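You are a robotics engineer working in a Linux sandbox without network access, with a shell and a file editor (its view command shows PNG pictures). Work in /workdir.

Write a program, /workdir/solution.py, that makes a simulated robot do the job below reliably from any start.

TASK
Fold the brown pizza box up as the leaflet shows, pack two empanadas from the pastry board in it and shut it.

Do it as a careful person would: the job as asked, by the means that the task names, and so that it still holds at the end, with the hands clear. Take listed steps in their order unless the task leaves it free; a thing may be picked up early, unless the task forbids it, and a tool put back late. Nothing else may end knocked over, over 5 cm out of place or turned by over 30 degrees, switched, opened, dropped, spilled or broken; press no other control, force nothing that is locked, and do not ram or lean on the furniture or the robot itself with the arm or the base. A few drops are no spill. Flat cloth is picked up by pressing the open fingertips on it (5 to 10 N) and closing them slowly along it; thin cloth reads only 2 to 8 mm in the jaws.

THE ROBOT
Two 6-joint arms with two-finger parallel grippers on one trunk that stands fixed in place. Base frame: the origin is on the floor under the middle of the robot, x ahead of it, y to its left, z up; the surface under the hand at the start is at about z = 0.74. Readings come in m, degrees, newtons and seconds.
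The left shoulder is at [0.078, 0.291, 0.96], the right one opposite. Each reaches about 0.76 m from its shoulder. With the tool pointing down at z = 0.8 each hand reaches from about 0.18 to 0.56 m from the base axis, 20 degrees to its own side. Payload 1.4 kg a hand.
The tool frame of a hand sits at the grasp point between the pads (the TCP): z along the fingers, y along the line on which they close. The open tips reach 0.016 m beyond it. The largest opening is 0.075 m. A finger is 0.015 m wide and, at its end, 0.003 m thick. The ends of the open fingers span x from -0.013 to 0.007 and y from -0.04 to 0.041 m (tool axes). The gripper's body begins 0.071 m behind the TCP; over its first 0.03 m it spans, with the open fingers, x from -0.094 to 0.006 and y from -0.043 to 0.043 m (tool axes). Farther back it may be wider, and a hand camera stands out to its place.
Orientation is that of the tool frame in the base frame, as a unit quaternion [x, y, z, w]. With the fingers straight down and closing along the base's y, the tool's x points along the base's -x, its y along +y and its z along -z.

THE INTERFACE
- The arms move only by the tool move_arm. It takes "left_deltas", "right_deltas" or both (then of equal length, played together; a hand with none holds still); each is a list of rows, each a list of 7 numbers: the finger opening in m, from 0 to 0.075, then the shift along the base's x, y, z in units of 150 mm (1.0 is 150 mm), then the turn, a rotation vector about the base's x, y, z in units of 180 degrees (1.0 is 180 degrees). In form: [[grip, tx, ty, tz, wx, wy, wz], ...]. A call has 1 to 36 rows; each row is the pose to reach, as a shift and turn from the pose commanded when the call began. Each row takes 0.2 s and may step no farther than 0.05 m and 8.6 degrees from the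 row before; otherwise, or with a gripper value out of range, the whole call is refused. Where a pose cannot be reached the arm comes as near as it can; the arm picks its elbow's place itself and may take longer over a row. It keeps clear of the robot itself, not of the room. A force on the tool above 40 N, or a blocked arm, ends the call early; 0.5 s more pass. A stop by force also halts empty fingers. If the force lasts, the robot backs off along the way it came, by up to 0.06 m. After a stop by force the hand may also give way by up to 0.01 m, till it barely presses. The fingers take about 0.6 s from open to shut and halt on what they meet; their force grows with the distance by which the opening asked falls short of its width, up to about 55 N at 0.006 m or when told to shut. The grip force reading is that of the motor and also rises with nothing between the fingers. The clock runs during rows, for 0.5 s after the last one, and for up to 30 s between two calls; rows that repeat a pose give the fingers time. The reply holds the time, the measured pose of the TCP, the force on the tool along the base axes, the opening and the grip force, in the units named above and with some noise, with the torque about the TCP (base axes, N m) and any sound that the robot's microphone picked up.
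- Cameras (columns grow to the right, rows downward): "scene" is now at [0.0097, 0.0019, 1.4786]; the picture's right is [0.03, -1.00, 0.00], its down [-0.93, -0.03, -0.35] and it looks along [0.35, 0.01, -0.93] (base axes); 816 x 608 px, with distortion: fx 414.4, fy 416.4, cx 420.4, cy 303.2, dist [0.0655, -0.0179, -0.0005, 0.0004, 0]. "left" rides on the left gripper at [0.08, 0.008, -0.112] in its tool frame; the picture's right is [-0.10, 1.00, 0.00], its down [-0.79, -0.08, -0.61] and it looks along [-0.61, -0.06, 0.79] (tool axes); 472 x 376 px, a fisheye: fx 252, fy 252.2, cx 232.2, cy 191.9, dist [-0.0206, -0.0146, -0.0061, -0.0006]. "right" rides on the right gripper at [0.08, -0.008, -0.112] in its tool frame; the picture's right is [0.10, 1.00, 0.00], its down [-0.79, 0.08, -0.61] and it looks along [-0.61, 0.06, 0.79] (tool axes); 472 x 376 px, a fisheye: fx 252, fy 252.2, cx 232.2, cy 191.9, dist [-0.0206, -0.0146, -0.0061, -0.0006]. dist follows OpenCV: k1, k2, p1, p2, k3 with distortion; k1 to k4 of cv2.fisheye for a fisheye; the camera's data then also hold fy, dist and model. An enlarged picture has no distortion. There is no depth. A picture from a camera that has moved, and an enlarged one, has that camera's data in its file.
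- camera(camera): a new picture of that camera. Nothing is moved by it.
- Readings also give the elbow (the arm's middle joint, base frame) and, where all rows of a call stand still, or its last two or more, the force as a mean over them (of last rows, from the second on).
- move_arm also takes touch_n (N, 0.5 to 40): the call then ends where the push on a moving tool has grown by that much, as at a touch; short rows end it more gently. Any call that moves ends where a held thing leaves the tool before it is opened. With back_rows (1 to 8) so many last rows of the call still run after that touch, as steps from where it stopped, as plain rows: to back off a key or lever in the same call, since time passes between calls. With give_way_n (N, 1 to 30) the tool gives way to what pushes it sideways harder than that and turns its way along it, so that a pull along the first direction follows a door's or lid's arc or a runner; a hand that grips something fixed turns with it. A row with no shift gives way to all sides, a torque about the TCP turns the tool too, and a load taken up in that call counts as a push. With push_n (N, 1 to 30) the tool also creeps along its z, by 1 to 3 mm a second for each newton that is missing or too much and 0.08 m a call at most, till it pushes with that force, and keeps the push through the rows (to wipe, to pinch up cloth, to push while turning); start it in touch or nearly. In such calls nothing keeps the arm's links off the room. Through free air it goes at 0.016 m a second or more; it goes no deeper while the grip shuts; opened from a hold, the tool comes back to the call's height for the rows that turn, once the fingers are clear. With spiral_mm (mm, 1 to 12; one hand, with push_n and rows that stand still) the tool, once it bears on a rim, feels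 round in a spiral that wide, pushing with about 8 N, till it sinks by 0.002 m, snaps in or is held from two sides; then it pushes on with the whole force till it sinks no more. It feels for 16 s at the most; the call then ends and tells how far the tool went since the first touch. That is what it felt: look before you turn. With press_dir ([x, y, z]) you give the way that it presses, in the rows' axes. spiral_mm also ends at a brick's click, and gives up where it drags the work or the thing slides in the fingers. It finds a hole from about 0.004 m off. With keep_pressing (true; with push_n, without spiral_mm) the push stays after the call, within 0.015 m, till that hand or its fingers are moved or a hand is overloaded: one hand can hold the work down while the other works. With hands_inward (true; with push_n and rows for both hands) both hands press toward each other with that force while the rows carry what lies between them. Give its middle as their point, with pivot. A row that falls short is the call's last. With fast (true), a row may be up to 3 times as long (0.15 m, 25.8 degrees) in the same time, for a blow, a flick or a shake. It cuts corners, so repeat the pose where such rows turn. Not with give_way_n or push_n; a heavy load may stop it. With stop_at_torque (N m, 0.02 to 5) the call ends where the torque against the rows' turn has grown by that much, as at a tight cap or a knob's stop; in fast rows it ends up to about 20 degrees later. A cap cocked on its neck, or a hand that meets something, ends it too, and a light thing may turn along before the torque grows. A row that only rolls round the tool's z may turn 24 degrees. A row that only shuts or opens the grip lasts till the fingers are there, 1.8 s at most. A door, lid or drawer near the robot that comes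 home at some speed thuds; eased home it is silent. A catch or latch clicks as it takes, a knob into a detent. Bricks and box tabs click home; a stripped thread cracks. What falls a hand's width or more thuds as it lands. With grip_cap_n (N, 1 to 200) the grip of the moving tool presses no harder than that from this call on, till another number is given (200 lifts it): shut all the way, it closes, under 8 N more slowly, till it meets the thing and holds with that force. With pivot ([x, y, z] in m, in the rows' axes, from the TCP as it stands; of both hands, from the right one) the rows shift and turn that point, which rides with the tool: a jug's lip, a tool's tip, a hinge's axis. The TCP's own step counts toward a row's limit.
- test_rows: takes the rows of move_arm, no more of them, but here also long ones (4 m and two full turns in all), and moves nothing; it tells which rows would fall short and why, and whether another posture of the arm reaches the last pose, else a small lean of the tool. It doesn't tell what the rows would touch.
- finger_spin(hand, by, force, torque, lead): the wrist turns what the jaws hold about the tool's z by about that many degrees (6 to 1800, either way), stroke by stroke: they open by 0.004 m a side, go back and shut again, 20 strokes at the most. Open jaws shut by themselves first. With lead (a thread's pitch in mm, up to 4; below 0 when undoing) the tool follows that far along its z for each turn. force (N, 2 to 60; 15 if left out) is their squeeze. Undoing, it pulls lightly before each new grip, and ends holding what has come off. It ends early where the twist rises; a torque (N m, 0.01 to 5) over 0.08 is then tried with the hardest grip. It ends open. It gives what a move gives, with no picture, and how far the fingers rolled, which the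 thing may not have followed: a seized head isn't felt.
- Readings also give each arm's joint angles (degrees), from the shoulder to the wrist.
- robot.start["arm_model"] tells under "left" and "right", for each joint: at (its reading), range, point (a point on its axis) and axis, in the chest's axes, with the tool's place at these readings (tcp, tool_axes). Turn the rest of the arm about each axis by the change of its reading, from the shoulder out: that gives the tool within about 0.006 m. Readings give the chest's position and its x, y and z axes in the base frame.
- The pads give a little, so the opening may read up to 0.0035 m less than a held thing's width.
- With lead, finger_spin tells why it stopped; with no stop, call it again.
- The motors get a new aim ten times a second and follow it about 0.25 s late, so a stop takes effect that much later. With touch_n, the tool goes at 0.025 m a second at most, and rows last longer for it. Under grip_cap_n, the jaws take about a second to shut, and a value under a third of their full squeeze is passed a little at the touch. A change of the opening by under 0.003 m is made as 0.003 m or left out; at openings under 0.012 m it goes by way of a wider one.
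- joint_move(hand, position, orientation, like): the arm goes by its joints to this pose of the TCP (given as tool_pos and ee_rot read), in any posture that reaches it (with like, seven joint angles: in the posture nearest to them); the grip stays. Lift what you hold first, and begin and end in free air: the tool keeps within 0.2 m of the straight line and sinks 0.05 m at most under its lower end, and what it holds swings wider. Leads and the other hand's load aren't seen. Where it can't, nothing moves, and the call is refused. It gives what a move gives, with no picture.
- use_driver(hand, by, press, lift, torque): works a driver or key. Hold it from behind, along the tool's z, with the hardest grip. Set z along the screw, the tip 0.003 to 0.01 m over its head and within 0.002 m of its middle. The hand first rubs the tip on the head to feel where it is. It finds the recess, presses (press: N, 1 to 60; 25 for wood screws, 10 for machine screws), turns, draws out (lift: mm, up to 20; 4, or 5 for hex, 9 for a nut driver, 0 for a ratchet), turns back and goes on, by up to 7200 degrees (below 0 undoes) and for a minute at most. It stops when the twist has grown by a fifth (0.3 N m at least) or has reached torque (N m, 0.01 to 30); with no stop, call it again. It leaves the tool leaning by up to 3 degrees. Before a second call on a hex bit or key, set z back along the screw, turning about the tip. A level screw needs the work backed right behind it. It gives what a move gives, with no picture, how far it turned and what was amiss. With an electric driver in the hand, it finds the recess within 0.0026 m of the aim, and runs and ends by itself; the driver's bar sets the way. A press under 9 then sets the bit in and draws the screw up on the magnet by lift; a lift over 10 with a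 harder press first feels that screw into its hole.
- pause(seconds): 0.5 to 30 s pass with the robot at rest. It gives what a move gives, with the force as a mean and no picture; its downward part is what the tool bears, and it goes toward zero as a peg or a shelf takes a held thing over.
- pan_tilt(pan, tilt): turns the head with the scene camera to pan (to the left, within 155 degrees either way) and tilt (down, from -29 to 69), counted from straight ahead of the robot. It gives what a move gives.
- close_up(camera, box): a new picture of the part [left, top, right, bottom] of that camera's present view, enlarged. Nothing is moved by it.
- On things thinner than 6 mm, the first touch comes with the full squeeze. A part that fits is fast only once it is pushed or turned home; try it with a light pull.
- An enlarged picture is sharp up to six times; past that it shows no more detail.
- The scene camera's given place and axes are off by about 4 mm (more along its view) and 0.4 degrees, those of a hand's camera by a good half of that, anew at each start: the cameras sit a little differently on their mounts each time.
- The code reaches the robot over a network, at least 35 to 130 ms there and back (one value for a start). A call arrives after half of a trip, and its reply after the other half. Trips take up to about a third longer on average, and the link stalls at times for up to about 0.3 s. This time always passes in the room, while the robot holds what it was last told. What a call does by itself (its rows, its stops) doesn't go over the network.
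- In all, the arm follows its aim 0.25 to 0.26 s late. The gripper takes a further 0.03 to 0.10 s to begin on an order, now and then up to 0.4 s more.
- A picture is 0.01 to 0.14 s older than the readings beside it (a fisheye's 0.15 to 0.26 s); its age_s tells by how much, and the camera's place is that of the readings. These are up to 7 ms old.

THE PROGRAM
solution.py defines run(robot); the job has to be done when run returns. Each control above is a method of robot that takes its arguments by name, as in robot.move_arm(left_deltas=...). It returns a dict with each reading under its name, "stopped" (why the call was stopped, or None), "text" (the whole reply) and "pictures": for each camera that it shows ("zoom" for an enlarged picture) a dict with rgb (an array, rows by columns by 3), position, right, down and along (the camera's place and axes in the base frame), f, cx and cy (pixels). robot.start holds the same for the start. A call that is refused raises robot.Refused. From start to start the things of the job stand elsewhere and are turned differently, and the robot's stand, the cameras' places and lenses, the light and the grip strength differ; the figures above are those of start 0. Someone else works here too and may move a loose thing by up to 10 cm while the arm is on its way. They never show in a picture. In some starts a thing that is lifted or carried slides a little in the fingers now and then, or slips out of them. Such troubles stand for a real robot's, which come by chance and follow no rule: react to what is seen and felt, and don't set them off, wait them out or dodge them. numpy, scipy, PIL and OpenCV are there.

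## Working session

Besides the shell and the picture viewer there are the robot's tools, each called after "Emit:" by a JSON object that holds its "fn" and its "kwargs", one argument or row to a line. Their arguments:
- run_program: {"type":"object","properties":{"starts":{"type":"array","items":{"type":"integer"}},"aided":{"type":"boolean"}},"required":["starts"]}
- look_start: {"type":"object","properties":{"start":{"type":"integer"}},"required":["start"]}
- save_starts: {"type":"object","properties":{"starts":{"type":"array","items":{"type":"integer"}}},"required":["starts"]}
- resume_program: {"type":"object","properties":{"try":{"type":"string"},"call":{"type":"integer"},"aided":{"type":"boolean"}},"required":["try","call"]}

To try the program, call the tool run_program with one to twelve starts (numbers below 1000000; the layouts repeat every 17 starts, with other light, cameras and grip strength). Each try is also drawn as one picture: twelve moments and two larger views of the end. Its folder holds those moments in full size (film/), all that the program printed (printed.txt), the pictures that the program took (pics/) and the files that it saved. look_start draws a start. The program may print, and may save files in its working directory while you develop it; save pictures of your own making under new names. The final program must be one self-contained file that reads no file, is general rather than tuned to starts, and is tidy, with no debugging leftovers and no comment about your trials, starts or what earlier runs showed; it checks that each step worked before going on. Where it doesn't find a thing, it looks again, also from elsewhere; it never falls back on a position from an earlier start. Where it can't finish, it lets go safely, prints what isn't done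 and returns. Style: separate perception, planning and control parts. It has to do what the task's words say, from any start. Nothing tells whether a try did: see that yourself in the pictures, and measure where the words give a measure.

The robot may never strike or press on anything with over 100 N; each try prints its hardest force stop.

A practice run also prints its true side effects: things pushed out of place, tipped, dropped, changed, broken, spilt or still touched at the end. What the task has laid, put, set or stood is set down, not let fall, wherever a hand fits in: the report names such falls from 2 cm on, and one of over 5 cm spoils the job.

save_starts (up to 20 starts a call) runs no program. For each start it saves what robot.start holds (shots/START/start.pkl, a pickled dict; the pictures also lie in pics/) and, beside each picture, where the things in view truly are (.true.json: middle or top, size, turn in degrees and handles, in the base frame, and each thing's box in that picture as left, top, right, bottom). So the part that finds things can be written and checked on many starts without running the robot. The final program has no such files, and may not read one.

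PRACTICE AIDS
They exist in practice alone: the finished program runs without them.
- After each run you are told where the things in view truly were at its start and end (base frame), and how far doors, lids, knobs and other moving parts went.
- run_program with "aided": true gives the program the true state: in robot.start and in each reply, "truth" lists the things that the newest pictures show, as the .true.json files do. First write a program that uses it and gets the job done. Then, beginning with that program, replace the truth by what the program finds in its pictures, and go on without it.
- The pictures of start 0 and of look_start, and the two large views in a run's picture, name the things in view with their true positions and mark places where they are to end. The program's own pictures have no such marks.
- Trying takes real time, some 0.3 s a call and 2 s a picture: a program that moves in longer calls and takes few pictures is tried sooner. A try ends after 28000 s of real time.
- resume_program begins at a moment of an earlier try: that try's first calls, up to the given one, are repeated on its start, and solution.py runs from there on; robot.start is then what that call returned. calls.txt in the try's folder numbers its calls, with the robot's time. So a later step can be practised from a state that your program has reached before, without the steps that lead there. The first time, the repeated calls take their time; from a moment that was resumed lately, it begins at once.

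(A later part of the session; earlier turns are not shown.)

Emit:
{"fn": "run_program", "kwargs": {
  "starts": [222,223,224,225,226,227,228,229,230,231,232,233]
}}

```text
start 222: the program ran to its end; ended at 1240 s after 973 calls; force stops 0; side effects: none; picture: runs/131_start222/film.png
truly, at the start (base frame, m): brown pizza box middle [0.357, 0.154, 0.741], turned 29.0 degrees; empanada middle [0.448, -0.182, 0.769], turned 130.0 degrees; brown pizza box inside top [0.356, 0.156, 0.743], turned 29.0 degrees; empanada middle [0.511, -0.114, 0.769], turned 142.0 degrees; new sieve middle [0.41, -0.46, 0.786], turned -90.0 degrees; ring nut middle [0.31, -0.49, 0.75], turned -180.0 degrees; brown pizza box back wall middle [0.309, 0.24, 0.741], turned to -0.0 degrees (shut 90.0, open 0.0); brown pizza box right back ear middle [0.4, 0.29, 0.741], turned to 0.0 degrees (shut 90.0, open 0.0); rusty sieve middle [0.52, -0.38, 0.786], turned -90.0 degrees; brown pizza box left back ear middle [0.22, 0.19, 0.741], turned to 0.0 degrees (shut 90.0, open 0.0); brown pizza box right side middle [0.447, 0.204, 0.741], turned to 0.0 degrees (shut 90.0, open 0.0); brown pizza box lid middle [0.264, 0.322, 0.741], turned to -0.0 degrees (shut 90.0, open 0.0); brown pizza box left side middle [0.267, 0.104, 0.741], turned to 0.0 degrees (shut 90.0, open 0.0); brown pizza box right lid wing middle [0.345, 0.369, 0.741], turned to 0.0 degrees (shut 90.0, open 0.0); brown pizza box left lid wing middle [0.181, 0.279, 0.741], turned to 0.0 degrees (shut 90.0, open 0.0); brown pizza box front wall middle [0.404, 0.068, 0.741], turned to -0.0 degrees (shut 90.0, open 0.0)
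truly, at the end (base frame, m): brown pizza box middle [0.407, 0.074, 0.741], turned -2.0 degrees; brown pizza box inside top [0.407, 0.075, 0.743], turned -2.0 degrees; ring nut middle [0.31, -0.49, 0.75], turned -180.0 degrees; new sieve middle [0.41, -0.46, 0.786], turned -90.0 degrees; rusty sieve middle [0.52, -0.38, 0.786], turned -90.0 degrees; brown pizza box left back ear middle [0.352, 0.149, 0.763], turned to 89.3 degrees (shut 90.0, open 0.0); brown pizza box back wall middle [0.409, 0.151, 0.763], turned to 87.2 degrees (shut 90.0, open 0.0); brown pizza box right back ear middle [0.466, 0.145, 0.763], turned to 89.4 degrees (shut 90.0, open 0.0); brown pizza box left lid wing middle [0.33, 0.081, 0.765], turned to 90.5 degrees (shut 90.0, open 0.0); brown pizza box left side middle [0.325, 0.076, 0.763], turned to 89.6 degrees (shut 90.0, open 0.0); brown pizza box lid middle [0.407, 0.081, 0.781], turned to 95.4 degrees (shut 90.0, open 0.0); scrap tray middle [0.41, -0.8, 0.755], turned -90.0 degrees; pastry board middle [0.479, -0.148, 0.747], turned 137.0 degrees
truly, parts that move: brown pizza box back wall turns from 90 (shut) to 0 (open) degrees: -0 at the start, -0.2 to 90.6 on the way, 87.2 at the end; brown pizza box right back ear turns from 90 (shut) to 0 (open) degrees: 0 at the start, -71.6 to 167.4 on the way, 89.4 at the end; brown pizza box left back ear turns from 90 (shut) to 0 (open) degrees: 0 at the start, -74.4 to 172 on the way, 89.3 at the end; brown pizza box right side turns from 90 (shut) to 0 (open) degrees: 0 at the start, 0 to 158.8 on the way, 90.4 at the end; brown pizza box lid turns from 90 (shut) to 0 (open) degrees: -0 at the start, -0.4 to 95.4 on the way, 95.4 at the end; brown pizza box left side turns from 90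 (shut) to 0 (open) degrees: 0 at the start, 0 to 159.9 on the way, 89.6 at the end; brown pizza box right lid wing turns from 90 (shut) to 0 (open) degrees: 0 at the start, 0 to 172 on the way, 90 at the end; brown pizza box left lid wing turns from 90 (shut) to 0 (open) degrees: 0 at the start, 0 to 172 on the way, 90.5 at the end

start 223: the program ran to its end; ended at 1255 s after 1019 calls; force stops 1, the hardest at 40 N; side effects: none; picture: runs/131_start223/film.png
truly, at the start (base frame, m): brown pizza box middle [0.512, -0.046, 0.741], turned 29.0 degrees; empanada middle [0.444, -0.356, 0.769], turned -159.0 degrees; brown pizza box inside top [0.511, -0.045, 0.743], turned 29.0 degrees; empanada middle [0.401, -0.274, 0.769], turned -147.0 degrees; pastry board middle [0.423, -0.315, 0.747], turned -152.0 degrees; brown pizza box left front ear middle [0.471, -0.184, 0.741], turned to -0.0 degrees (shut 90.0, open 0.0); brown pizza box left side middle [0.422, -0.097, 0.741], turned to 0.0 degrees (shut 90.0, open 0.0); brown pizza box lid flap middle [0.375, 0.197, 0.741], turned to 0.0 degrees (shut 90.0, open 0.0); brown pizza box left back ear middle [0.375, -0.012, 0.741], turned to 0.0 degrees (shut 90.0, open 0.0); brown pizza box front wall middle [0.56, -0.132, 0.741], turned to -0.0 degrees (shut 90.0, open 0.0); brown pizza box wall top middle [0.572, -0.154, 0.741], turned to -0.0 degrees (shut 90.0, open 0.0); brown pizza box inner wall middle [0.584, -0.175, 0.741], turned to 0.0 degrees (shut 90.0, open 0.0); new sieve middle [0.46, -0.51, 0.786], turned -90.0 degrees; rusty sieve middle [0.57, -0.43, 0.786], turned -90.0 degrees; ring nut middle [0.36, -0.54, 0.75], turned -180.0 degrees; brown pizza box lid middle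 [0.418, 0.12, 0.741], turned to 0.0 degrees (shut 90.0, open 0.0)
truly, at the end (base frame, m): brown pizza box middle [0.407, 0.072, 0.741], turned -11.0 degrees; brown pizza box inside top [0.407, 0.074, 0.743], turned -11.0 degrees; ring nut middle [0.36, -0.54, 0.75], turned -180.0 degrees; new sieve middle [0.46, -0.51, 0.786], turned -90.0 degrees; pastry board middle [0.423, -0.315, 0.747], turned -152.0 degrees; rusty sieve middle [0.57, -0.43, 0.786], turned -90.0 degrees; brown pizza box left back ear middle [0.365, 0.155, 0.763], turned to 89.4 degrees (shut 90.0, open 0.0); brown pizza box back wall middle [0.422, 0.148, 0.763], turned to 87.2 degrees (shut 90.0, open 0.0); brown pizza box left lid wing middle [0.332, 0.092, 0.765], turned to 89.9 degrees (shut 90.0, open 0.0); brown pizza box left side middle [0.327, 0.088, 0.763], turned to 89.6 degrees (shut 90.0, open 0.0); brown pizza box right back ear middle [0.477, 0.133, 0.763], turned to 89.4 degrees (shut 90.0, open 0.0); brown pizza box lid middle [0.408, 0.079, 0.781], turned to 95.4 degrees (shut 90.0, open 0.0)
truly, parts that move: brown pizza box left front ear turns from 90 (shut) to 0 (open) degrees: -0 at the start, -40.2 to 172 on the way, 89.5 at the end; brown pizza box left side turns from 90 (shut) to 0 (open) degrees: 0 at the start, 0 to 150.3 on the way, 89.6 at the end; brown pizza box lid flap turns from 90 (shut) to 0 (open) degrees: 0 at the start, 0 to 111.1 on the way, 84.2 at the end; brown pizza box left back ear turns from 90 (shut) to 0 (open) degrees: 0 at the start, -40.2 to 172 on the way, 89.4 at the end; brown pizza box front wall turns from 90 (shut) to 0 (open) degrees: -0 at the start, -0 to 90.8 on the way, 89.3 at the end; brown pizza box wall top turns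 from 90 (shut) to 0 (open) degrees: -0 at the start, -0.1 to 98.3 on the way, 86.4 at the end; brown pizza box inner wall turns from 90 (shut) to 0 (open) degrees: 0 at the start, 0 to 108.6 on the way, 92.6 at the end; brown pizza box lid turns from 90 (shut) to 0 (open) degrees: 0 at the start, -0.3 to 95.4 on the way, 95.4 at the end

start 224: the program ran to its end; ended at 1324 s after 1022 calls; force stops 0; side effects: none; picture: runs/131_start224/film.png
truly, at the start (base frame, m): brown pizza box middle [0.393, 0.173, 0.741], turned -12.0 degrees; empanada middle [0.413, -0.222, 0.769], turned -37.0 degrees; brown pizza box inside top [0.393, 0.175, 0.743], turned -12.0 degrees; empanada middle [0.475, -0.153, 0.769], turned -49.0 degrees; brown pizza box left side middle [0.292, 0.195, 0.741], turned to 0.0 degrees (shut 90.0, open 0.0); brown pizza box left front ear middle [0.272, 0.096, 0.741], turned to -0.0 degrees (shut 90.0, open 0.0); brown pizza box front wall middle [0.373, 0.077, 0.741], turned to -0.0 degrees (shut 90.0, open 0.0); pastry board middle [0.444, -0.187, 0.747], turned -42.0 degrees; brown pizza box wall top middle [0.368, 0.053, 0.741], turned to -0.0 degrees (shut 90.0, open 0.0); brown pizza box inner wall middle [0.363, 0.029, 0.741], turned to 0.0 degrees (shut 90.0, open 0.0); brown pizza box left back ear middle [0.313, 0.29, 0.741], turned to 0.0 degrees (shut 90.0, open 0.0); brown pizza box back wall middle [0.413, 0.27, 0.741], turned to -0.0 degrees (shut 90.0, open 0.0); brown pizza box right side middle [0.494, 0.152, 0.741], turned to 0.0 degrees (shut 90.0, open 0.0); brown pizza box right front ear middle [0.473, 0.054, 0.741], turned to -0.0 degrees (shut 90.0, open 0.0); brown pizza box right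 back ear middle [0.514, 0.248, 0.741], turned to 0.0 degrees (shut 90.0, open 0.0); brown pizza box left lid wing middle [0.342, 0.383, 0.741], turned to 0.0 degrees (shut 90.0, open 0.0)
truly, at the end (base frame, m): brown pizza box middle [0.386, 0.108, 0.741], turned -11.0 degrees; brown pizza box inside top [0.386, 0.109, 0.743], turned -11.0 degrees; ring nut middle [0.31, -0.49, 0.75], turned 180.0 degrees; new sieve middle [0.41, -0.46, 0.786], turned -90.0 degrees; rusty sieve middle [0.52, -0.38, 0.786], turned -90.0 degrees; brown pizza box left back ear middle [0.343, 0.19, 0.763], turned to 90.4 degrees (shut 90.0, open 0.0); brown pizza box back wall middle [0.4, 0.184, 0.763], turned to 87.7 degrees (shut 90.0, open 0.0); brown pizza box left lid wing middle [0.311, 0.126, 0.765], turned to 91.0 degrees (shut 90.0, open 0.0); brown pizza box left side middle [0.305, 0.123, 0.763], turned to 89.6 degrees (shut 90.0, open 0.0); pastry board middle [0.444, -0.187, 0.747], turned -42.0 degrees; brown pizza box right back ear middle [0.455, 0.169, 0.763], turned to 90.4 degrees (shut 90.0, open 0.0); brown pizza box lid middle [0.387, 0.114, 0.781], turned to 94.9 degrees (shut 90.0, open 0.0); scrap tray middle [0.41, -0.8, 0.755], turned -90.0 degrees
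truly, parts that move: brown pizza box left side turns from 90 (shut) to 0 (open) degrees: 0 at the start, 0 to 160.4 on the way, 89.6 at the end; brown pizza box left front ear turns from 90 (shut) to 0 (open) degrees: -0 at the start, -76.6 to 172 on the way, 89.6 at the end; brown pizza box front wall turns from 90 (shut) to 0 (open) degrees: -0 at the start, -0.7 to 92.6 on the way, 89.5 at the end; brown pizza box wall top turns from 90 (shut) to 0 (open) degrees: -0 at the start, -0.1 to 80.2 on the way, 77.7 at the end; brown pizza box inner wall turns from 90 (shut) to 0 (open) degrees: 0 at the start, 0 to 121.8 on the way, 101.1 at the end; brown pizza box left back ear turns from 90 (shut) to 0 (open) degrees: 0 at the start, -76.6 to 172 on the way, 90.4 at the end; brown pizza box back wall turns from 90 (shut) to 0 (open) degrees: -0 at the start, -0.2 to 90.6 on the way, 87.7 at the end; brown pizza box right side turns from 90 (shut) to 0 (open) degrees: 0 at the start, 0 to 159.5 on the way, 89.6 at the end

start 225: the program ran to its end; ended at 494 s after 423 calls; force stops 2, the hardest at 40 N; side effects: none; picture: runs/131_start225/film.png
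truly, at the start (base frame, m): brown pizza box middle [0.274, 0.017, 0.741], turned -13.0 degrees; empanada middle [0.252, -0.275, 0.769], turned -106.0 degrees; brown pizza box inside top [0.274, 0.019, 0.743], turned -13.0 degrees; empanada middle [0.339, -0.309, 0.769], turned -118.0 degrees; brown pizza box lid flap middle [0.335, 0.29, 0.741], turned to 0.0 degrees (shut 90.0, open 0.0); pastry board middle [0.295, -0.292, 0.747], turned -111.0 degrees; brown pizza box left lid wing middle [0.226, 0.227, 0.741], turned to 0.0 degrees (shut 90.0, open 0.0); brown pizza box lid middle [0.316, 0.204, 0.741], turned to 0.0 degrees (shut 90.0, open 0.0); brown pizza box inner wall middle [0.241, -0.127, 0.741], turned to 0.0 degrees (shut 90.0, open 0.0); brown pizza box wall top middle [0.247, -0.103, 0.741], turned to -0.0 degrees (shut 90.0, open 0.0); brown pizza box right front ear middle [0.352, -0.103, 0.741], turned to -0.0 degrees (shut 90.0, open 0.0); brown pizza box right lid wing middle [0.408, 0.186, 0.741], turned to 0.0 degrees (shut 90.0, open 0.0); brown pizza box front wall middle [0.252, -0.079, 0.741], turned to -0.0 degrees (shut 90.0, open 0.0); rusty sieve middle [0.42, -0.48, 0.786], turned -90.0 degrees; brown pizza box back wall middle [0.296, 0.113, 0.741], turned to -0.0 degrees (shut 90.0, open 0.0); brown pizza box left back ear middle [0.195, 0.135, 0.741], turned to 0.0 degrees (shut 90.0, open 0.0)
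truly, at the end (base frame, m): brown pizza box middle [0.352, 0.08, 0.742], turned 3.0 degrees; empanada middle [0.252, -0.275, 0.769], turned -106.0 degrees; brown pizza box inside top [0.352, 0.081, 0.743], turned 3.0 degrees; empanada middle [0.339, -0.309, 0.769], turned -118.0 degrees; new sieve middle [0.31, -0.56, 0.786], turned -90.0 degrees; rusty sieve middle [0.42, -0.48, 0.786], turned -90.0 degrees; brown pizza box lid flap middle [0.336, 0.359, 0.742], turned to 0.0 degrees (shut 90.0, open 0.0); ring nut middle [0.21, -0.59, 0.75], turned -180.0 degrees; pastry board middle [0.295, -0.292, 0.747], turned -111.0 degrees; brown pizza box left lid wing middle [0.248, 0.268, 0.742], turned to 0.1 degrees (shut 90.0, open 0.0); brown pizza box lid middle [0.341, 0.271, 0.741], turned to -0.0 degrees (shut 90.0, open 0.0); brown pizza box right lid wing middle [0.434, 0.279, 0.742], turned to 0.0 degrees (shut 90.0, open 0.0); brown pizza box left back ear middle [0.245, 0.171, 0.75], turned to 0.0 degrees (shut 90.0, open 0.0); brown pizza box back wall middle [0.346, 0.178, 0.742], turned to -0.0 degrees (shut 90.0, open 0.0); brown pizza box right back ear middle [0.443, 0.178, 0.763], turned to -36.0 degrees (shut 90.0, open 0.0); leaflet middle [0.659, -0.548, 0.873], turned -84.0 degrees
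truly, parts that move: brown pizza box lid flap turns from 90 (shut) to 0 (open) degrees: 0 at the start, 0 to 0 on the way, 0 at the end; brown pizza box left lid wing turns from 90 (shut) to 0 (open) degrees: 0 at the start, 0 to 0.1 on the way, 0.1 at the end; brown pizza box lid turns from 90 (shut) to 0 (open) degrees: 0 at the start, -0.1 to 0 on the way, -0 at the end; brown pizza box inner wall turns from 90 (shut) to 0 (open) degrees: 0 at the start, 0 to 0.1 on the way, 0.1 at the end; brown pizza box wall top turns from 90 (shut) to 0 (open) degrees: -0 at the start, -0 to 0.1 on the way, 0.1 at the end; brown pizza box right front ear turns from 90 (shut) to 0 (open) degrees: -0 at the start, -75 to -0 on the way, -35.6 at the end; brown pizza box right lid wing turns from 90 (shut) to 0 (open) degrees: 0 at the start, 0 to 0 on the way, 0 at the end; brown pizza box front wall turns from 90 (shut) to 0 (open) degrees: -0 at the start, -0 to 0.1 on the way, 0.1 at the end
Gave up: could not raise the near side. Not done: raise the near side; fold the near back ear in; fold the near front ear in; fold the far back ear in; fold the far front ear in; straighten the far side; straighten the near side; fold the front wall over and click its tabs in; square the far back ear; square the near back ear; bend the lid's far wing up; bend the lid's near wing up; bend the lid's flap up; crease the back wall; pack two empanadas; shut the lid.

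start 226: the program ran to its end; ended at 1348 s after 1084 calls; force stops 0; side effects: none; picture: runs/131_start226/film.png
truly, at the start (base frame, m): brown pizza box middle [0.465, 0.065, 0.741], turned -13.0 degrees; empanada middle [0.547, -0.222, 0.769], turned -75.0 degrees; brown pizza box inside top [0.466, 0.067, 0.743], turned -13.0 degrees; empanada middle [0.639, -0.206, 0.769], turned -87.0 degrees; ring nut middle [0.41, -0.49, 0.75], turned 180.0 degrees; new sieve middle [0.51, -0.46, 0.786], turned -90.0 degrees; brown pizza box left lid wing middle [0.418, 0.275, 0.741], turned to 0.0 degrees (shut 90.0, open 0.0); brown pizza box lid flap middle [0.529, 0.338, 0.741], turned to 0.0 degrees (shut 90.0, open 0.0); brown pizza box lid middle [0.509, 0.252, 0.741], turned to 0.0 degrees (shut 90.0, open 0.0); brown pizza box left back ear middle [0.387, 0.184, 0.741], turned to 0.0 degrees (shut 90.0, open 0.0); scrap tray middle [0.51, -0.8, 0.755], turned -90.0 degrees; brown pizza box back wall middle [0.488, 0.161, 0.741], turned to -0.0 degrees (shut 90.0, open 0.0); brown pizza box right lid wing middle [0.6, 0.233, 0.741], turned to 0.0 degrees (shut 90.0, open 0.0); rusty sieve middle [0.62, -0.38, 0.786], turned -90.0 degrees; brown pizza box left side middle [0.365, 0.089, 0.741], turned to 0.0 degrees (shut 90.0, open 0.0)
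truly, at the end (base frame, m): brown pizza box middle [0.442, 0.084, 0.741], turned -11.0 degrees; brown pizza box inside top [0.443, 0.086, 0.743], turned -11.0 degrees; empanada middle [0.411, 0.094, 0.758], turned -103.0 degrees; ring nut middle [0.41, -0.49, 0.75], turned 180.0 degrees; new sieve middle [0.51, -0.46, 0.786], turned -90.0 degrees; brown pizza box left back ear middle [0.401, 0.167, 0.763], turned to 89.3 degrees (shut 90.0, open 0.0); brown pizza box back wall middle [0.457, 0.16, 0.763], turned to 87.2 degrees (shut 90.0, open 0.0); rusty sieve middle [0.62, -0.38, 0.786], turned -90.0 degrees; brown pizza box left lid wing middle [0.368, 0.104, 0.765], turned to 89.9 degrees (shut 90.0, open 0.0); brown pizza box left side middle [0.362, 0.1, 0.763], turned to 89.8 degrees (shut 90.0, open 0.0); brown pizza box lid middle [0.444, 0.091, 0.781], turned to 95.4 degrees (shut 90.0, open 0.0); brown pizza box right back ear middle [0.513, 0.145, 0.763], turned to 89.4 degrees (shut 90.0, open 0.0)
truly, parts that move: brown pizza box left lid wing turns from 90 (shut) to 0 (open) degrees: 0 at the start, 0 to 172 on the way, 89.9 at the end; brown pizza box lid flap turns from 90 (shut) to 0 (open) degrees: 0 at the start, 0 to 108.5 on the way, 84.2 at the end; brown pizza box lid turns from 90 (shut) to 0 (open) degrees: 0 at the start, -0.2 to 95.4 on the way, 95.4 at the end; brown pizza box left back ear turns from 90 (shut) to 0 (open) degrees: 0 at the start, -76.3 to 171.2 on the way, 89.3 at the end; brown pizza box back wall turns from 90 (shut) to 0 (open) degrees: -0 at the start, -0.7 to 90.6 on the way, 87.2 at the end; brown pizza box right lid wing turns from 90 (shut) to 0 (open) degrees: 0 at the start, 0 to 170.8 on the way, 88.9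 at the end; brown pizza box left side turns from 90 (shut) to 0 (open) degrees: 0 at the start, 0 to 160.3 on the way, 89.8 at the end; brown pizza box right back ear turns from 90 (shut) to 0 (open) degrees: 0 at the start, -39.9 to 172 on the way, 89.4 at the end

start 227: the program ran to its end; ended at 1367 s after 1101 calls; force stops 3, the hardest at 103 N; side effects: none; picture: runs/131_start227/film.png
truly, at the start (base frame, m): brown pizza box middle [0.473, 0.114, 0.741], turned -34.0 degrees; empanada middle [0.475, -0.25, 0.769], turned 164.0 degrees; brown pizza box inside top [0.474, 0.116, 0.743], turned -34.0 degrees; empanada middle [0.49, -0.158, 0.769], turned 176.0 degrees; ring nut middle [0.41, -0.49, 0.75], turned 180.0 degrees; new sieve middle [0.51, -0.46, 0.786], turned -90.0 degrees; brown pizza box left lid wing middle [0.504, 0.327, 0.741], turned to 0.0 degrees (shut 90.0, open 0.0); brown pizza box left back ear middle [0.442, 0.253, 0.741], turned to 0.0 degrees (shut 90.0, open 0.0); rusty sieve middle [0.62, -0.38, 0.786], turned -90.0 degrees; scrap tray middle [0.51, -0.8, 0.755], turned -90.0 degrees; brown pizza box lid flap middle [0.629, 0.346, 0.741], turned to 0.0 degrees (shut 90.0, open 0.0); brown pizza box lid middle [0.579, 0.273, 0.741], turned to 0.0 degrees (shut 90.0, open 0.0); brown pizza box left side middle [0.387, 0.172, 0.741], turned to 0.0 degrees (shut 90.0, open 0.0); pastry board middle [0.483, -0.204, 0.747], turned 171.0 degrees; brown pizza box back wall middle [0.527, 0.196, 0.741], turned to -0.0 degrees (shut 90.0, open 0.0)
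truly, at the end (base frame, m): brown pizza box middle [0.454, 0.094, 0.741], turned -10.0 degrees; brown pizza box inside top [0.454, 0.096, 0.743], turned -10.0 degrees; ring nut middle [0.41, -0.49, 0.75], turned 180.0 degrees; new sieve middle [0.51, -0.46, 0.786], turned -90.0 degrees; brown pizza box left back ear middle [0.411, 0.176, 0.763], turned to 89.3 degrees (shut 90.0, open 0.0); pastry board middle [0.483, -0.204, 0.747], turned 171.0 degrees; rusty sieve middle [0.62, -0.38, 0.786], turned -90.0 degrees; brown pizza box back wall middle [0.468, 0.17, 0.763], turned to 87.2 degrees (shut 90.0, open 0.0); brown pizza box left lid wing middle [0.38, 0.112, 0.765], turned to 90.8 degrees (shut 90.0, open 0.0); brown pizza box left side middle [0.374, 0.108, 0.763], turned to 89.7 degrees (shut 90.0, open 0.0)
truly, parts that move: brown pizza box left lid wing turns from 90 (shut) to 0 (open) degrees: 0 at the start, 0 to 172 on the way, 90.8 at the end; brown pizza box left back ear turns from 90 (shut) to 0 (open) degrees: 0 at the start, -69 to 171.8 on the way, 89.3 at the end; brown pizza box lid flap turns from 90 (shut) to 0 (open) degrees: 0 at the start, 0 to 120.8 on the way, 83.9 at the end; brown pizza box lid turns from 90 (shut) to 0 (open) degrees: 0 at the start, -0.6 to 95.4 on the way, 95.4 at the end; brown pizza box left side turns from 90 (shut) to 0 (open) degrees: 0 at the start, 0 to 159 on the way, 89.7 at the end; brown pizza box back wall turns from 90 (shut) to 0 (open) degrees: -0 at the start, -0.8 to 90.6 on the way, 87.2 at the end; brown pizza box left front ear turns from 90 (shut) to 0 (open) degrees: -0 at the start, -69.1 to 166.8 on the way, 89.5 at the end; brown pizza box right lid wing turns from 90 (shut) to 0 (open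) degrees: 0 at the start, 0 to 172 on the way, 92 at the end

start 228: the program ran to its end; ended at 1242 s after 974 calls; force stops 0; side effects: none; picture: runs/131_start228/film.png
truly, at the start (base frame, m): brown pizza box middle [0.488, 0.172, 0.741], turned 32.0 degrees; empanada middle [0.46, -0.153, 0.769], turned 113.0 degrees; brown pizza box inside top [0.488, 0.173, 0.743], turned 32.0 degrees; empanada middle [0.371, -0.18, 0.769], turned 101.0 degrees; brown pizza box lid flap middle [0.342, 0.41, 0.741], turned to 0.0 degrees (shut 90.0, open 0.0); ring nut middle [0.36, -0.54, 0.75], turned 180.0 degrees; new sieve middle [0.46, -0.51, 0.786], turned -90.0 degrees; brown pizza box right lid wing middle [0.466, 0.386, 0.741], turned to 0.0 degrees (shut 90.0, open 0.0); brown pizza box lid middle [0.388, 0.334, 0.741], turned to 0.0 degrees (shut 90.0, open 0.0); brown pizza box left lid wing middle [0.307, 0.288, 0.741], turned to 0.0 degrees (shut 90.0, open 0.0); rusty sieve middle [0.57, -0.43, 0.786], turned -90.0 degrees; brown pizza box back wall middle [0.437, 0.255, 0.741], turned to -0.0 degrees (shut 90.0, open 0.0); brown pizza box right back ear middle [0.525, 0.309, 0.741], turned to 0.0 degrees (shut 90.0, open 0.0); brown pizza box left back ear middle [0.35, 0.201, 0.741], turned to 0.0 degrees (shut 90.0, open 0.0); pastry board middle [0.416, -0.167, 0.747], turned 108.0 degrees
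truly, at the end (base frame, m): brown pizza box middle [0.403, 0.087, 0.741], turned -9.0 degrees; brown pizza box inside top [0.403, 0.088, 0.743], turned -9.0 degrees; ring nut middle [0.36, -0.54, 0.75], turned 180.0 degrees; new sieve middle [0.46, -0.51, 0.786], turned -90.0 degrees; brown pizza box left back ear middle [0.357, 0.168, 0.763], turned to 89.3 degrees (shut 90.0, open 0.0); rusty sieve middle [0.57, -0.43, 0.786], turned -90.0 degrees; brown pizza box back wall middle [0.415, 0.164, 0.763], turned to 87.0 degrees (shut 90.0, open 0.0); pastry board middle [0.416, -0.167, 0.747], turned 108.0 degrees; brown pizza box left lid wing middle [0.328, 0.102, 0.769], turned to 90.6 degrees (shut 90.0, open 0.0); brown pizza box left side middle [0.322, 0.099, 0.763], turned to 89.6 degrees (shut 90.0, open 0.0); brown pizza box right back ear middle [0.471, 0.151, 0.763], turned to 89.3 degrees (shut 90.0, open 0.0); brown pizza box lid middle [0.404, 0.094, 0.785], turned to 92.4 degrees (shut 90.0, open 0.0)
truly, parts that move: brown pizza box lid flap turns from 90 (shut) to 0 (open) degrees: 0 at the start, 0 to 135.8 on the way, 86.9 at the end; brown pizza box right lid wing turns from 90 (shut) to 0 (open) degrees: 0 at the start, 0 to 172 on the way, 90.6 at the end; brown pizza box lid turns from 90 (shut) to 0 (open) degrees: 0 at the start, -1.2 to 92.4 on the way, 92.4 at the end; brown pizza box left lid wing turns from 90 (shut) to 0 (open) degrees: 0 at the start, 0 to 172 on the way, 90.6 at the end; brown pizza box back wall turns from 90 (shut) to 0 (open) degrees: -0 at the start, -0.7 to 90.7 on the way, 87 at the end; brown pizza box right back ear turns from 90 (shut) to 0 (open) degrees: 0 at the start, -19.3 to 169.1 on the way,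 89.3 at the end; brown pizza box left back ear turns from 90 (shut) to 0 (open) degrees: 0 at the start, -36.7 to 172 on the way, 89.3 at the end; brown pizza box left side turns from 90 (shut) to 0 (open) degrees: 0 at the start, 0 to 149.3 on the way, 89.6 at the end

start 229: the program ran to its end; ended at 1654 s after 1333 calls; force stops 0; side effects: none; picture: runs/131_start229/film.png
truly, at the start (base frame, m): brown pizza box middle [0.459, 0.096, 0.741], turned -12.0 degrees; empanada middle [0.572, -0.232, 0.769], turned -106.0 degrees; brown pizza box inside top [0.46, 0.098, 0.743], turned -12.0 degrees; empanada middle [0.48, -0.217, 0.769], turned -94.0 degrees; ring nut middle [0.41, -0.54, 0.75], turned 180.0 degrees; new sieve middle [0.51, -0.51, 0.786], turned -90.0 degrees; brown pizza box left lid wing middle [0.408, 0.305, 0.741], turned to 0.0 degrees (shut 90.0, open 0.0); brown pizza box lid flap middle [0.516, 0.37, 0.741], turned to 0.0 degrees (shut 90.0, open 0.0); brown pizza box lid middle [0.498, 0.283, 0.741], turned to 0.0 degrees (shut 90.0, open 0.0); brown pizza box left back ear middle [0.379, 0.213, 0.741], turned to 0.0 degrees (shut 90.0, open 0.0); rusty sieve middle [0.62, -0.43, 0.786], turned -90.0 degrees; brown pizza box back wall middle [0.479, 0.192, 0.741], turned to -0.0 degrees (shut 90.0, open 0.0); brown pizza box right lid wing middle [0.59, 0.267, 0.741], turned to 0.0 degrees (shut 90.0, open 0.0); scrap tray middle [0.51, -0.85, 0.755], turned -90.0 degrees; pastry board middle [0.526, -0.225, 0.747], turned -99.0 degrees; brown pizza box left side middle [0.358, 0.117, 0.741], turned to 0.0 degrees (shut 90.0, open 0.0)
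truly, at the end (base frame, m): brown pizza box middle [0.438, 0.076, 0.741], turned -9.0 degrees; brown pizza box inside top [0.439, 0.078, 0.743], turned -9.0 degrees; ring nut middle [0.41, -0.54, 0.75], turned 180.0 degrees; new sieve middle [0.51, -0.51, 0.786], turned -90.0 degrees; brown pizza box left back ear middle [0.393, 0.158, 0.763], turned to 89.5 degrees (shut 90.0, open 0.0); rusty sieve middle [0.62, -0.43, 0.786], turned -90.0 degrees; brown pizza box back wall middle [0.45, 0.152, 0.763], turned to 88.9 degrees (shut 90.0, open 0.0); pastry board middle [0.526, -0.225, 0.747], turned -99.0 degrees; brown pizza box left lid wing middle [0.363, 0.092, 0.765], turned to 90.2 degrees (shut 90.0, open 0.0); brown pizza box left side middle [0.358, 0.089, 0.763], turned to 89.5 degrees (shut 90.0, open 0.0); brown pizza box right back ear middle [0.507, 0.14, 0.763], turned to 89.5 degrees (shut 90.0, open 0.0); brown pizza box lid middle [0.439, 0.082, 0.781], turned to 93.7 degrees (shut 90.0, open 0.0)
truly, parts that move: brown pizza box left lid wing turns from 90 (shut) to 0 (open) degrees: 0 at the start, 0 to 172 on the way, 90.2 at the end; brown pizza box lid flap turns from 90 (shut) to 0 (open) degrees: 0 at the start, 0 to 109.7 on the way, 85.5 at the end; brown pizza box lid turns from 90 (shut) to 0 (open) degrees: 0 at the start, -0.6 to 93.7 on the way, 93.7 at the end; brown pizza box left back ear turns from 90 (shut) to 0 (open) degrees: 0 at the start, -72.7 to 172 on the way, 89.5 at the end; brown pizza box back wall turns from 90 (shut) to 0 (open) degrees: -0 at the start, -0.7 to 90.6 on the way, 88.9 at the end; brown pizza box right lid wing turns from 90 (shut) to 0 (open) degrees: 0 at the start, 0 to 172 on the way, 89.4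 at the end; brown pizza box left side turns from 90 (shut) to 0 (open) degrees: 0 at the start, 0 to 159.6 on the way, 89.5 at the end; brown pizza box right back ear turns from 90 (shut) to 0 (open) degrees: 0 at the start, -35.1 to 167.9 on the way, 89.5 at the end

start 230: the program ran to its end; ended at 1236 s after 950 calls; force stops 0; side effects: none; picture: runs/131_start230/film.png
truly, at the start (base frame, m): brown pizza box middle [0.426, 0.262, 0.741], turned 5.0 degrees; empanada middle [0.5, -0.061, 0.769], turned 145.0 degrees; brown pizza box inside top [0.426, 0.264, 0.743], turned 5.0 degrees; empanada middle [0.44, -0.132, 0.769], turned 133.0 degrees; new sieve middle [0.46, -0.36, 0.786], turned -90.0 degrees; ring nut middle [0.36, -0.39, 0.75], turned 180.0 degrees; brown pizza box left side middle [0.323, 0.253, 0.741], turned to 0.0 degrees (shut 90.0, open 0.0); brown pizza box left back ear middle [0.315, 0.35, 0.741], turned to 0.0 degrees (shut 90.0, open 0.0); brown pizza box left front ear middle [0.333, 0.153, 0.741], turned to -0.0 degrees (shut 90.0, open 0.0); brown pizza box back wall middle [0.417, 0.36, 0.741], turned to -0.0 degrees (shut 90.0, open 0.0); brown pizza box left lid wing middle [0.315, 0.447, 0.741], turned to 0.0 degrees (shut 90.0, open 0.0); rusty sieve middle [0.57, -0.28, 0.786], turned -90.0 degrees; brown pizza box front wall middle [0.435, 0.164, 0.741], turned to -0.0 degrees (shut 90.0, open 0.0); brown pizza box wall top middle [0.437, 0.139, 0.741], turned to -0.0 degrees (shut 90.0, open 0.0); brown pizza box lid middle [0.409, 0.452, 0.741], turned to 0.0 degrees (shut 90.0, open 0.0); scrap tray middle [0.46, -0.7, 0.755], turned -90.0 degrees
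truly, at the end (base frame, m): brown pizza box middle [0.388, 0.138, 0.741], turned -8.0 degrees; empanada middle [0.358, 0.147, 0.758], turned -94.0 degrees; ring nut middle [0.36, -0.39, 0.75], turned 180.0 degrees; new sieve middle [0.46, -0.36, 0.786], turned -90.0 degrees; brown pizza box left back ear middle [0.342, 0.219, 0.763], turned to 89.3 degrees (shut 90.0, open 0.0); brown pizza box back wall middle [0.399, 0.215, 0.763], turned to 86.9 degrees (shut 90.0, open 0.0); brown pizza box left lid wing middle [0.313, 0.153, 0.77], turned to 90.9 degrees (shut 90.0, open 0.0); brown pizza box left side middle [0.308, 0.149, 0.763], turned to 90.2 degrees (shut 90.0, open 0.0); brown pizza box lid middle [0.389, 0.146, 0.786], turned to 91.8 degrees (shut 90.0, open 0.0); brown pizza box right back ear middle [0.455, 0.204, 0.763], turned to 89.3 degrees (shut 90.0, open 0.0); scrap tray middle [0.46, -0.7, 0.755], turned -90.0 degrees; rusty sieve middle [0.57, -0.28, 0.786], turned -90.0 degrees; brown pizza box right lid wing middle [0.465, 0.132, 0.77], turned to 90.3 degrees (shut 90.0, open 0.0); brown pizza box left front ear middle [0.325, 0.073, 0.763], turned to 89.6 degrees (shut 90.0, open 0.0); brown pizza box right side middle [0.469, 0.128, 0.763], turned to 90.2 degrees (shut 90.0, open 0.0); brown pizza box lid flap middle [0.38, 0.074, 0.771], turned to 87.4 degrees (shut 90.0, open 0.0)
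truly, parts that move: brown pizza box left side turns from 90 (shut) to 0 (open) degrees: 0 at the start, 0 to 160.3 on the way, 90.2 at the end; brown pizza box left back ear turns from 90 (shut) to 0 (open) degrees: 0 at the start, -75.9 to 172 on the way, 89.3 at the end; brown pizza box left front ear turns from 90 (shut) to 0 (open) degrees: -0 at the start, -75.9 to 172 on the way, 89.6 at the end; brown pizza box back wall turns from 90 (shut) to 0 (open) degrees: -0 at the start, -0.4 to 90.6 on the way, 86.9 at the end; brown pizza box left lid wing turns from 90 (shut) to 0 (open) degrees: 0 at the start, 0 to 172 on the way, 90.9 at the end; brown pizza box front wall turns from 90 (shut) to 0 (open) degrees: -0 at the start, -0.3 to 92.1 on the way, 89.3 at the end; brown pizza box wall top turns from 90 (shut) to 0 (open) degrees: -0 at the start, -0.3 to 97.4 on the way, 85.1 at the end; brown pizza box lid turns from 90 (shut) to 0 (open) degrees: 0 at the start, -0.7 to 92.2 on the way, 91.8 at the end

start 231: the program ran to its end; ended at 1382 s after 1090 calls; force stops 1, the hardest at 40 N; side effects: none; picture: runs/131_start231/film.png
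truly, at the start (base frame, m): brown pizza box middle [0.322, 0.086, 0.741], turned 1.0 degrees; empanada middle [0.257, -0.207, 0.769], turned 95.0 degrees; brown pizza box inside top [0.322, 0.087, 0.743], turned 1.0 degrees; empanada middle [0.348, -0.188, 0.769], turned 107.0 degrees; brown pizza box back wall middle [0.32, 0.184, 0.741], turned to -0.0 degrees (shut 90.0, open 0.0); brown pizza box left side middle [0.219, 0.083, 0.741], turned to 0.0 degrees (shut 90.0, open 0.0); brown pizza box left back ear middle [0.217, 0.181, 0.741], turned to 0.0 degrees (shut 90.0, open 0.0); brown pizza box right side middle [0.425, 0.088, 0.741], turned to 0.0 degrees (shut 90.0, open 0.0); brown pizza box right back ear middle [0.423, 0.186, 0.741], turned to 0.0 degrees (shut 90.0, open 0.0); brown pizza box front wall middle [0.325, -0.013, 0.741], turned to -0.0 degrees (shut 90.0, open 0.0); pastry board middle [0.302, -0.197, 0.747], turned 102.0 degrees; brown pizza box lid middle [0.317, 0.277, 0.741], turned to 0.0 degrees (shut 90.0, open 0.0); brown pizza box inner wall middle [0.326, -0.062, 0.741], turned to 0.0 degrees (shut 90.0, open 0.0); brown pizza box wall top middle [0.325, -0.037, 0.741], turned to -0.0 degrees (shut 90.0, open 0.0); brown pizza box left front ear middle [0.222, -0.017, 0.741], turned to -0.0 degrees (shut 90.0, open 0.0); brown pizza box left lid wing middle [0.224, 0.277, 0.741], turned to 0.0 degrees (shut 90.0, open 0.0)
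truly, at the end (base frame, m): brown pizza box middle [0.369, 0.119, 0.741], turned -8.0 degrees; brown pizza box inside top [0.37, 0.121, 0.743], turned -8.0 degrees; new sieve middle [0.31, -0.41, 0.786], turned -90.0 degrees; ring nut middle [0.21, -0.44, 0.75], turned 180.0 degrees; rusty sieve middle [0.42, -0.33, 0.786], turned -90.0 degrees; pastry board middle [0.302, -0.197, 0.747], turned 102.0 degrees; brown pizza box left back ear middle [0.323, 0.2, 0.763], turned to 89.4 degrees (shut 90.0, open 0.0); brown pizza box back wall middle [0.38, 0.196, 0.763], turned to 88.0 degrees (shut 90.0, open 0.0); scrap tray middle [0.31, -0.75, 0.755], turned -90.0 degrees; brown pizza box left lid wing middle [0.294, 0.134, 0.765], turned to 90.1 degrees (shut 90.0, open 0.0); brown pizza box right back ear middle [0.436, 0.183, 0.763], turned to 90.7 degrees (shut 90.0, open 0.0); brown pizza box left side middle [0.289, 0.13, 0.763], turned to 89.5 degrees (shut 90.0, open 0.0); brown pizza box lid middle [0.37, 0.125, 0.781], turned to 94.6 degrees (shut 90.0, open 0.0); leaflet middle [0.658, -0.398, 0.873], turned -84.0 degrees
truly, parts that move: brown pizza box back wall turns from 90 (shut) to 0 (open) degrees: -0 at the start, -0.8 to 90.6 on the way, 88 at the end; brown pizza box left side turns from 90 (shut) to 0 (open) degrees: 0 at the start, 0 to 159.4 on the way, 89.5 at the end; brown pizza box left back ear turns from 90 (shut) to 0 (open) degrees: 0 at the start, -72.9 to 172 on the way, 89.4 at the end; brown pizza box right side turns from 90 (shut) to 0 (open) degrees: 0 at the start, 0 to 148 on the way, 89.6 at the end; brown pizza box right back ear turns from 90 (shut) to 0 (open) degrees: 0 at the start, -32 to 168.2 on the way, 90.7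 at the end; brown pizza box front wall turns from 90 (shut) to 0 (open) degrees: -0 at the start, -0.1 to 92.1 on the way, 89.4 at the end; brown pizza box lid turns from 90 (shut) to 0 (open) degrees: 0 at the start, -0.2 to 94.6 on the way, 94.6 at the end; brown pizza box inner wall turns from 90 (shut) to 0 (open) degrees: 0 at the start, 0 to 107.9 on the way, 98.6 at the end

start 232: the program ran to its end; ended at 1441 s after 1173 calls; force stops 0; side effects: none; picture: runs/131_start232/film.png
truly, at the start (base frame, m): brown pizza box middle [0.399, 0.126, 0.741], turned 29.0 degrees; empanada middle [0.435, -0.274, 0.769], turned 57.0 degrees; brown pizza box inside top [0.399, 0.128, 0.743], turned 29.0 degrees; empanada middle [0.362, -0.216, 0.769], turned 45.0 degrees; brown pizza box left side middle [0.31, 0.076, 0.741], turned to 0.0 degrees (shut 90.0, open 0.0); brown pizza box left back ear middle [0.262, 0.161, 0.741], turned to 0.0 degrees (shut 90.0, open 0.0); pastry board middle [0.398, -0.245, 0.747], turned 52.0 degrees; brown pizza box back wall middle [0.351, 0.212, 0.741], turned to -0.0 degrees (shut 90.0, open 0.0); brown pizza box left front ear middle [0.359, -0.012, 0.741], turned to -0.0 degrees (shut 90.0, open 0.0); brown pizza box left lid wing middle [0.223, 0.249, 0.741], turned to 0.0 degrees (shut 90.0, open 0.0); brown pizza box front wall middle [0.448, 0.041, 0.741], turned to -0.0 degrees (shut 90.0, open 0.0); brown pizza box lid middle [0.305, 0.293, 0.741], turned to -0.0 degrees (shut 90.0, open 0.0); brown pizza box wall top middle [0.46, 0.019, 0.741], turned to -0.0 degrees (shut 90.0, open 0.0); brown pizza box right side middle [0.489, 0.177, 0.741], turned to 0.0 degrees (shut 90.0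, open 0.0); brown pizza box right back ear middle [0.441, 0.262, 0.741], turned to 0.0 degrees (shut 90.0, open 0.0); brown pizza box inner wall middle [0.472, -0.002, 0.741], turned to 0.0 degrees (shut 90.0, open 0.0)
truly, at the end (base frame, m): brown pizza box middle [0.401, 0.076, 0.741], turned 0.0 degrees; brown pizza box inside top [0.401, 0.078, 0.743], turned 0.0 degrees; ring nut middle [0.31, -0.54, 0.75], turned 180.0 degrees; new sieve middle [0.41, -0.51, 0.786], turned -90.0 degrees; rusty sieve middle [0.52, -0.43, 0.786], turned -90.0 degrees; pastry board middle [0.398, -0.245, 0.747], turned 52.0 degrees; brown pizza box left back ear middle [0.343, 0.149, 0.763], turned to 89.3 degrees (shut 90.0, open 0.0); brown pizza box back wall middle [0.401, 0.153, 0.763], turned to 87.2 degrees (shut 90.0, open 0.0); brown pizza box right back ear middle [0.458, 0.15, 0.763], turned to 89.4 degrees (shut 90.0, open 0.0); brown pizza box left lid wing middle [0.324, 0.08, 0.765], turned to 90.5 degrees (shut 90.0, open 0.0); brown pizza box left side middle [0.319, 0.076, 0.763], turned to 89.6 degrees (shut 90.0, open 0.0); brown pizza box lid middle [0.401, 0.083, 0.781], turned to 95.2 degrees (shut 90.0, open 0.0)
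truly, parts that move: brown pizza box left side turns from 90 (shut) to 0 (open) degrees: 0 at the start, 0 to 153.3 on the way, 89.6 at the end; brown pizza box left back ear turns from 90 (shut) to 0 (open) degrees: 0 at the start, -50.8 to 172 on the way, 89.3 at the end; brown pizza box back wall turns from 90 (shut) to 0 (open) degrees: -0 at the start, -0.1 to 90.6 on the way, 87.2 at the end; brown pizza box left front ear turns from 90 (shut) to 0 (open) degrees: -0 at the start, -50.8 to 172 on the way, 89.5 at the end; brown pizza box left lid wing turns from 90 (shut) to 0 (open) degrees: 0 at the start, 0 to 172 on the way, 90.5 at the end; brown pizza box front wall turns from 90 (shut) to 0 (open) degrees: -0 at the start, -0.4 to 90.7 on the way, 89.3 at the end; brown pizza box lid turns from 90 (shut) to 0 (open) degrees: -0 at the start, -2.8 to 95.2 on the way, 95.2 at the end; brown pizza box wall top turns from 90 (shut) to 0 (open) degrees: -0 at the start, -0.4 to 97.7 on the way, 89.1 at the end

start 233: the program ran to its end; ended at 1109 s after 883 calls; force stops 0; side effects: none; picture: runs/131_start233/film.png
truly, at the start (base frame, m): brown pizza box middle [0.333, 0.183, 0.741], turned -6.0 degrees; empanada middle [0.339, -0.156, 0.769], turned 23.0 degrees; brown pizza box inside top [0.333, 0.185, 0.743], turned -6.0 degrees; empanada middle [0.386, -0.237, 0.769], turned 35.0 degrees; brown pizza box front wall middle [0.324, 0.086, 0.741], turned to -0.0 degrees (shut 90.0, open 0.0); brown pizza box wall top middle [0.321, 0.061, 0.741], turned to -0.0 degrees (shut 90.0, open 0.0); new sieve middle [0.36, -0.46, 0.786], turned -90.0 degrees; brown pizza box inner wall middle [0.319, 0.036, 0.741], turned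 to 0.0 degrees (shut 90.0, open 0.0); brown pizza box left front ear middle [0.221, 0.093, 0.741], turned to -0.0 degrees (shut 90.0, open 0.0); ring nut middle [0.26, -0.49, 0.75], turned 180.0 degrees; brown pizza box left side middle [0.23, 0.193, 0.741], turned to 0.0 degrees (shut 90.0, open 0.0); brown pizza box right front ear middle [0.426, 0.074, 0.741], turned to -0.0 degrees (shut 90.0, open 0.0); brown pizza box right side middle [0.436, 0.173, 0.741], turned to 0.0 degrees (shut 90.0, open 0.0); brown pizza box back wall middle [0.343, 0.281, 0.741], turned to -0.0 degrees (shut 90.0, open 0.0); brown pizza box left back ear middle [0.24, 0.29, 0.741], turned to 0.0 degrees (shut 90.0, open 0.0); brown pizza box right back ear middle [0.445, 0.271, 0.741], turned to 0.0 degrees (shut 90.0, open 0.0)
truly, at the end (base frame, m): brown pizza box middle [0.398, 0.087, 0.741], turned 1.0 degrees; brown pizza box inside top [0.398, 0.089, 0.743], turned 1.0 degrees; new sieve middle [0.36, -0.46, 0.786], turned -90.0 degrees; ring nut middle [0.26, -0.49, 0.75], turned 180.0 degrees; rusty sieve middle [0.47, -0.38, 0.786], turned -90.0 degrees; pastry board middle [0.363, -0.196, 0.747], turned 30.0 degrees; brown pizza box left back ear middle [0.339, 0.159, 0.763], turned to 89.3 degrees (shut 90.0, open 0.0); brown pizza box back wall middle [0.396, 0.165, 0.763], turned to 87.2 degrees (shut 90.0, open 0.0); brown pizza box right back ear middle [0.453, 0.162, 0.763], turned to 89.4 degrees (shut 90.0, open 0.0); brown pizza box left lid wing middle [0.321, 0.09, 0.765], turned to 90.5 degrees (shut 90.0, open 0.0); brown pizza box left side middle [0.316, 0.085, 0.763], turned to 89.7 degrees (shut 90.0, open 0.0); scrap tray middle [0.36, -0.8, 0.755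], turned -90.0 degrees; brown pizza box lid middle [0.398, 0.094, 0.781], turned to 95.4 degrees (shut 90.0, open 0.0)
truly, parts that move: brown pizza box front wall turns from 90 (shut) to 0 (open) degrees: -0 at the start, -0.1 to 92.3 on the way, 89.4 at the end; brown pizza box wall top turns from 90 (shut) to 0 (open) degrees: -0 at the start, -0.1 to 97.7 on the way, 82.4 at the end; brown pizza box inner wall turns from 90 (shut) to 0 (open) degrees: 0 at the start, 0 to 109.5 on the way, 96.5 at the end; brown pizza box left front ear turns from 90 (shut) to 0 (open) degrees: -0 at the start, -74.5 to 172 on the way, 89.5 at the end; brown pizza box left side turns from 90 (shut) to 0 (open) degrees: 0 at the start, 0 to 159.8 on the way, 89.7 at the end; brown pizza box right front ear turns from 90 (shut) to 0 (open) degrees: -0 at the start, -75.7 to 172 on the way, 89.6 at the end; brown pizza box right side turns from 90 (shut) to 0 (open) degrees: 0 at the start, 0 to 160.1 on the way, 90.2 at the end; brown pizza box back wall turns from 90 (shut) to 0 (open) degrees: -0 at the start, -0.1 to 90.6 on the way, 87.2 at the end
```

```bash
cd /workdir; ls runs/131_start227; cat runs/131_start227/printed.txt | tail; grep -n -i "stop" runs/131_start227/calls.txt | head -20; head -c 1500 runs/131_start227/calls.txt
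```

```text
calls.txt
film
film.png
pics
printed.txt
solution.py
1 0.1 s test_rows
2 1.8 s move_arm
3 1.9 s test_rows
4 3.7 s move_arm
5 4.9 s pan_tilt
6 4.9 s camera
7 5.4 s close_up
8 5.7 s close_up
9 5.8 s camera
10 16.1 s test_rows
11 19.5 s move_arm
12 19.6 s test_rows
13 23.4 s move_arm
14 23.4 s close_up
15 23.7 s test_rows
16 25.8 s move_arm
17 25.9 s test_rows
18 28.8 s move_arm
19 28.9 s test_rows
20 31.5 s move_arm
21 31.6 s test_rows
22 34.1 s move_arm
23 34.2 s test_rows
24 38.4 s move_arm
25 38.4 s close_up
26 38.6 s camera
27 49.8 s test_rows
28 54.1 s move_arm
29 54.2 s test_rows
30 58.2 s move_arm
31 58.2 s close_up
32 58.4 s test_rows
33 60.6 s move_arm
34 60.6 s test_rows
35 62.2 s move_arm
36 62.2 s test_rows
37 64.8 s move_arm
38 64.9 s test_rows
39 68.8 s move_arm
40 68.9 s test_rows
41 73.1 s move_arm
42 73.1 s close_up
43 73.3 s camera
44 73.8 s test_rows
45 78.2 s move_arm
46 78.3 s test_rows
47 79.2 s move_arm
48 79.3 s camera
49 79.5 s test_rows
50 82.2 s move_arm
51 82.3 s test_rows
52 83.2 s move_arm
53 83.3 s camera
54 83.5 s test_rows
55 86.6 s move_arm
56 86.7 s test_rows
57 87.6 s move_arm
58 87.7 s camera
59 87.8 s test_rows
60 90.8 s move_arm
61 90.9 s camera
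62 91.0 s test_rows
63 93.2 s move_arm
64 93.2 s test_rows
65 94.2 s move_arm
66 94.2 s camera
67 94.4 s test_rows
68 96.8 s move_arm
69 96.8 s test_rows
70 97.8 s move_arm
71 97.8 s camera
72 98.0 s test_rows
73 101.5 s move_arm
74 101.6 s test_rows
75 102.6 s move_arm
76 102.6 s camera
77 102.8 s test_rows
78 107.4 s move_arm
79 107.4 s close_up
80
```

```bash
cd /workdir && grep -n -i "stop" runs/131_start225/calls.txt | cut -c1-400 | head -20; for s in 223 231; do grep -n -i "force on" runs/131_start$s/calls.txt | cut -c1-300; done
```

```text
(no output)
```

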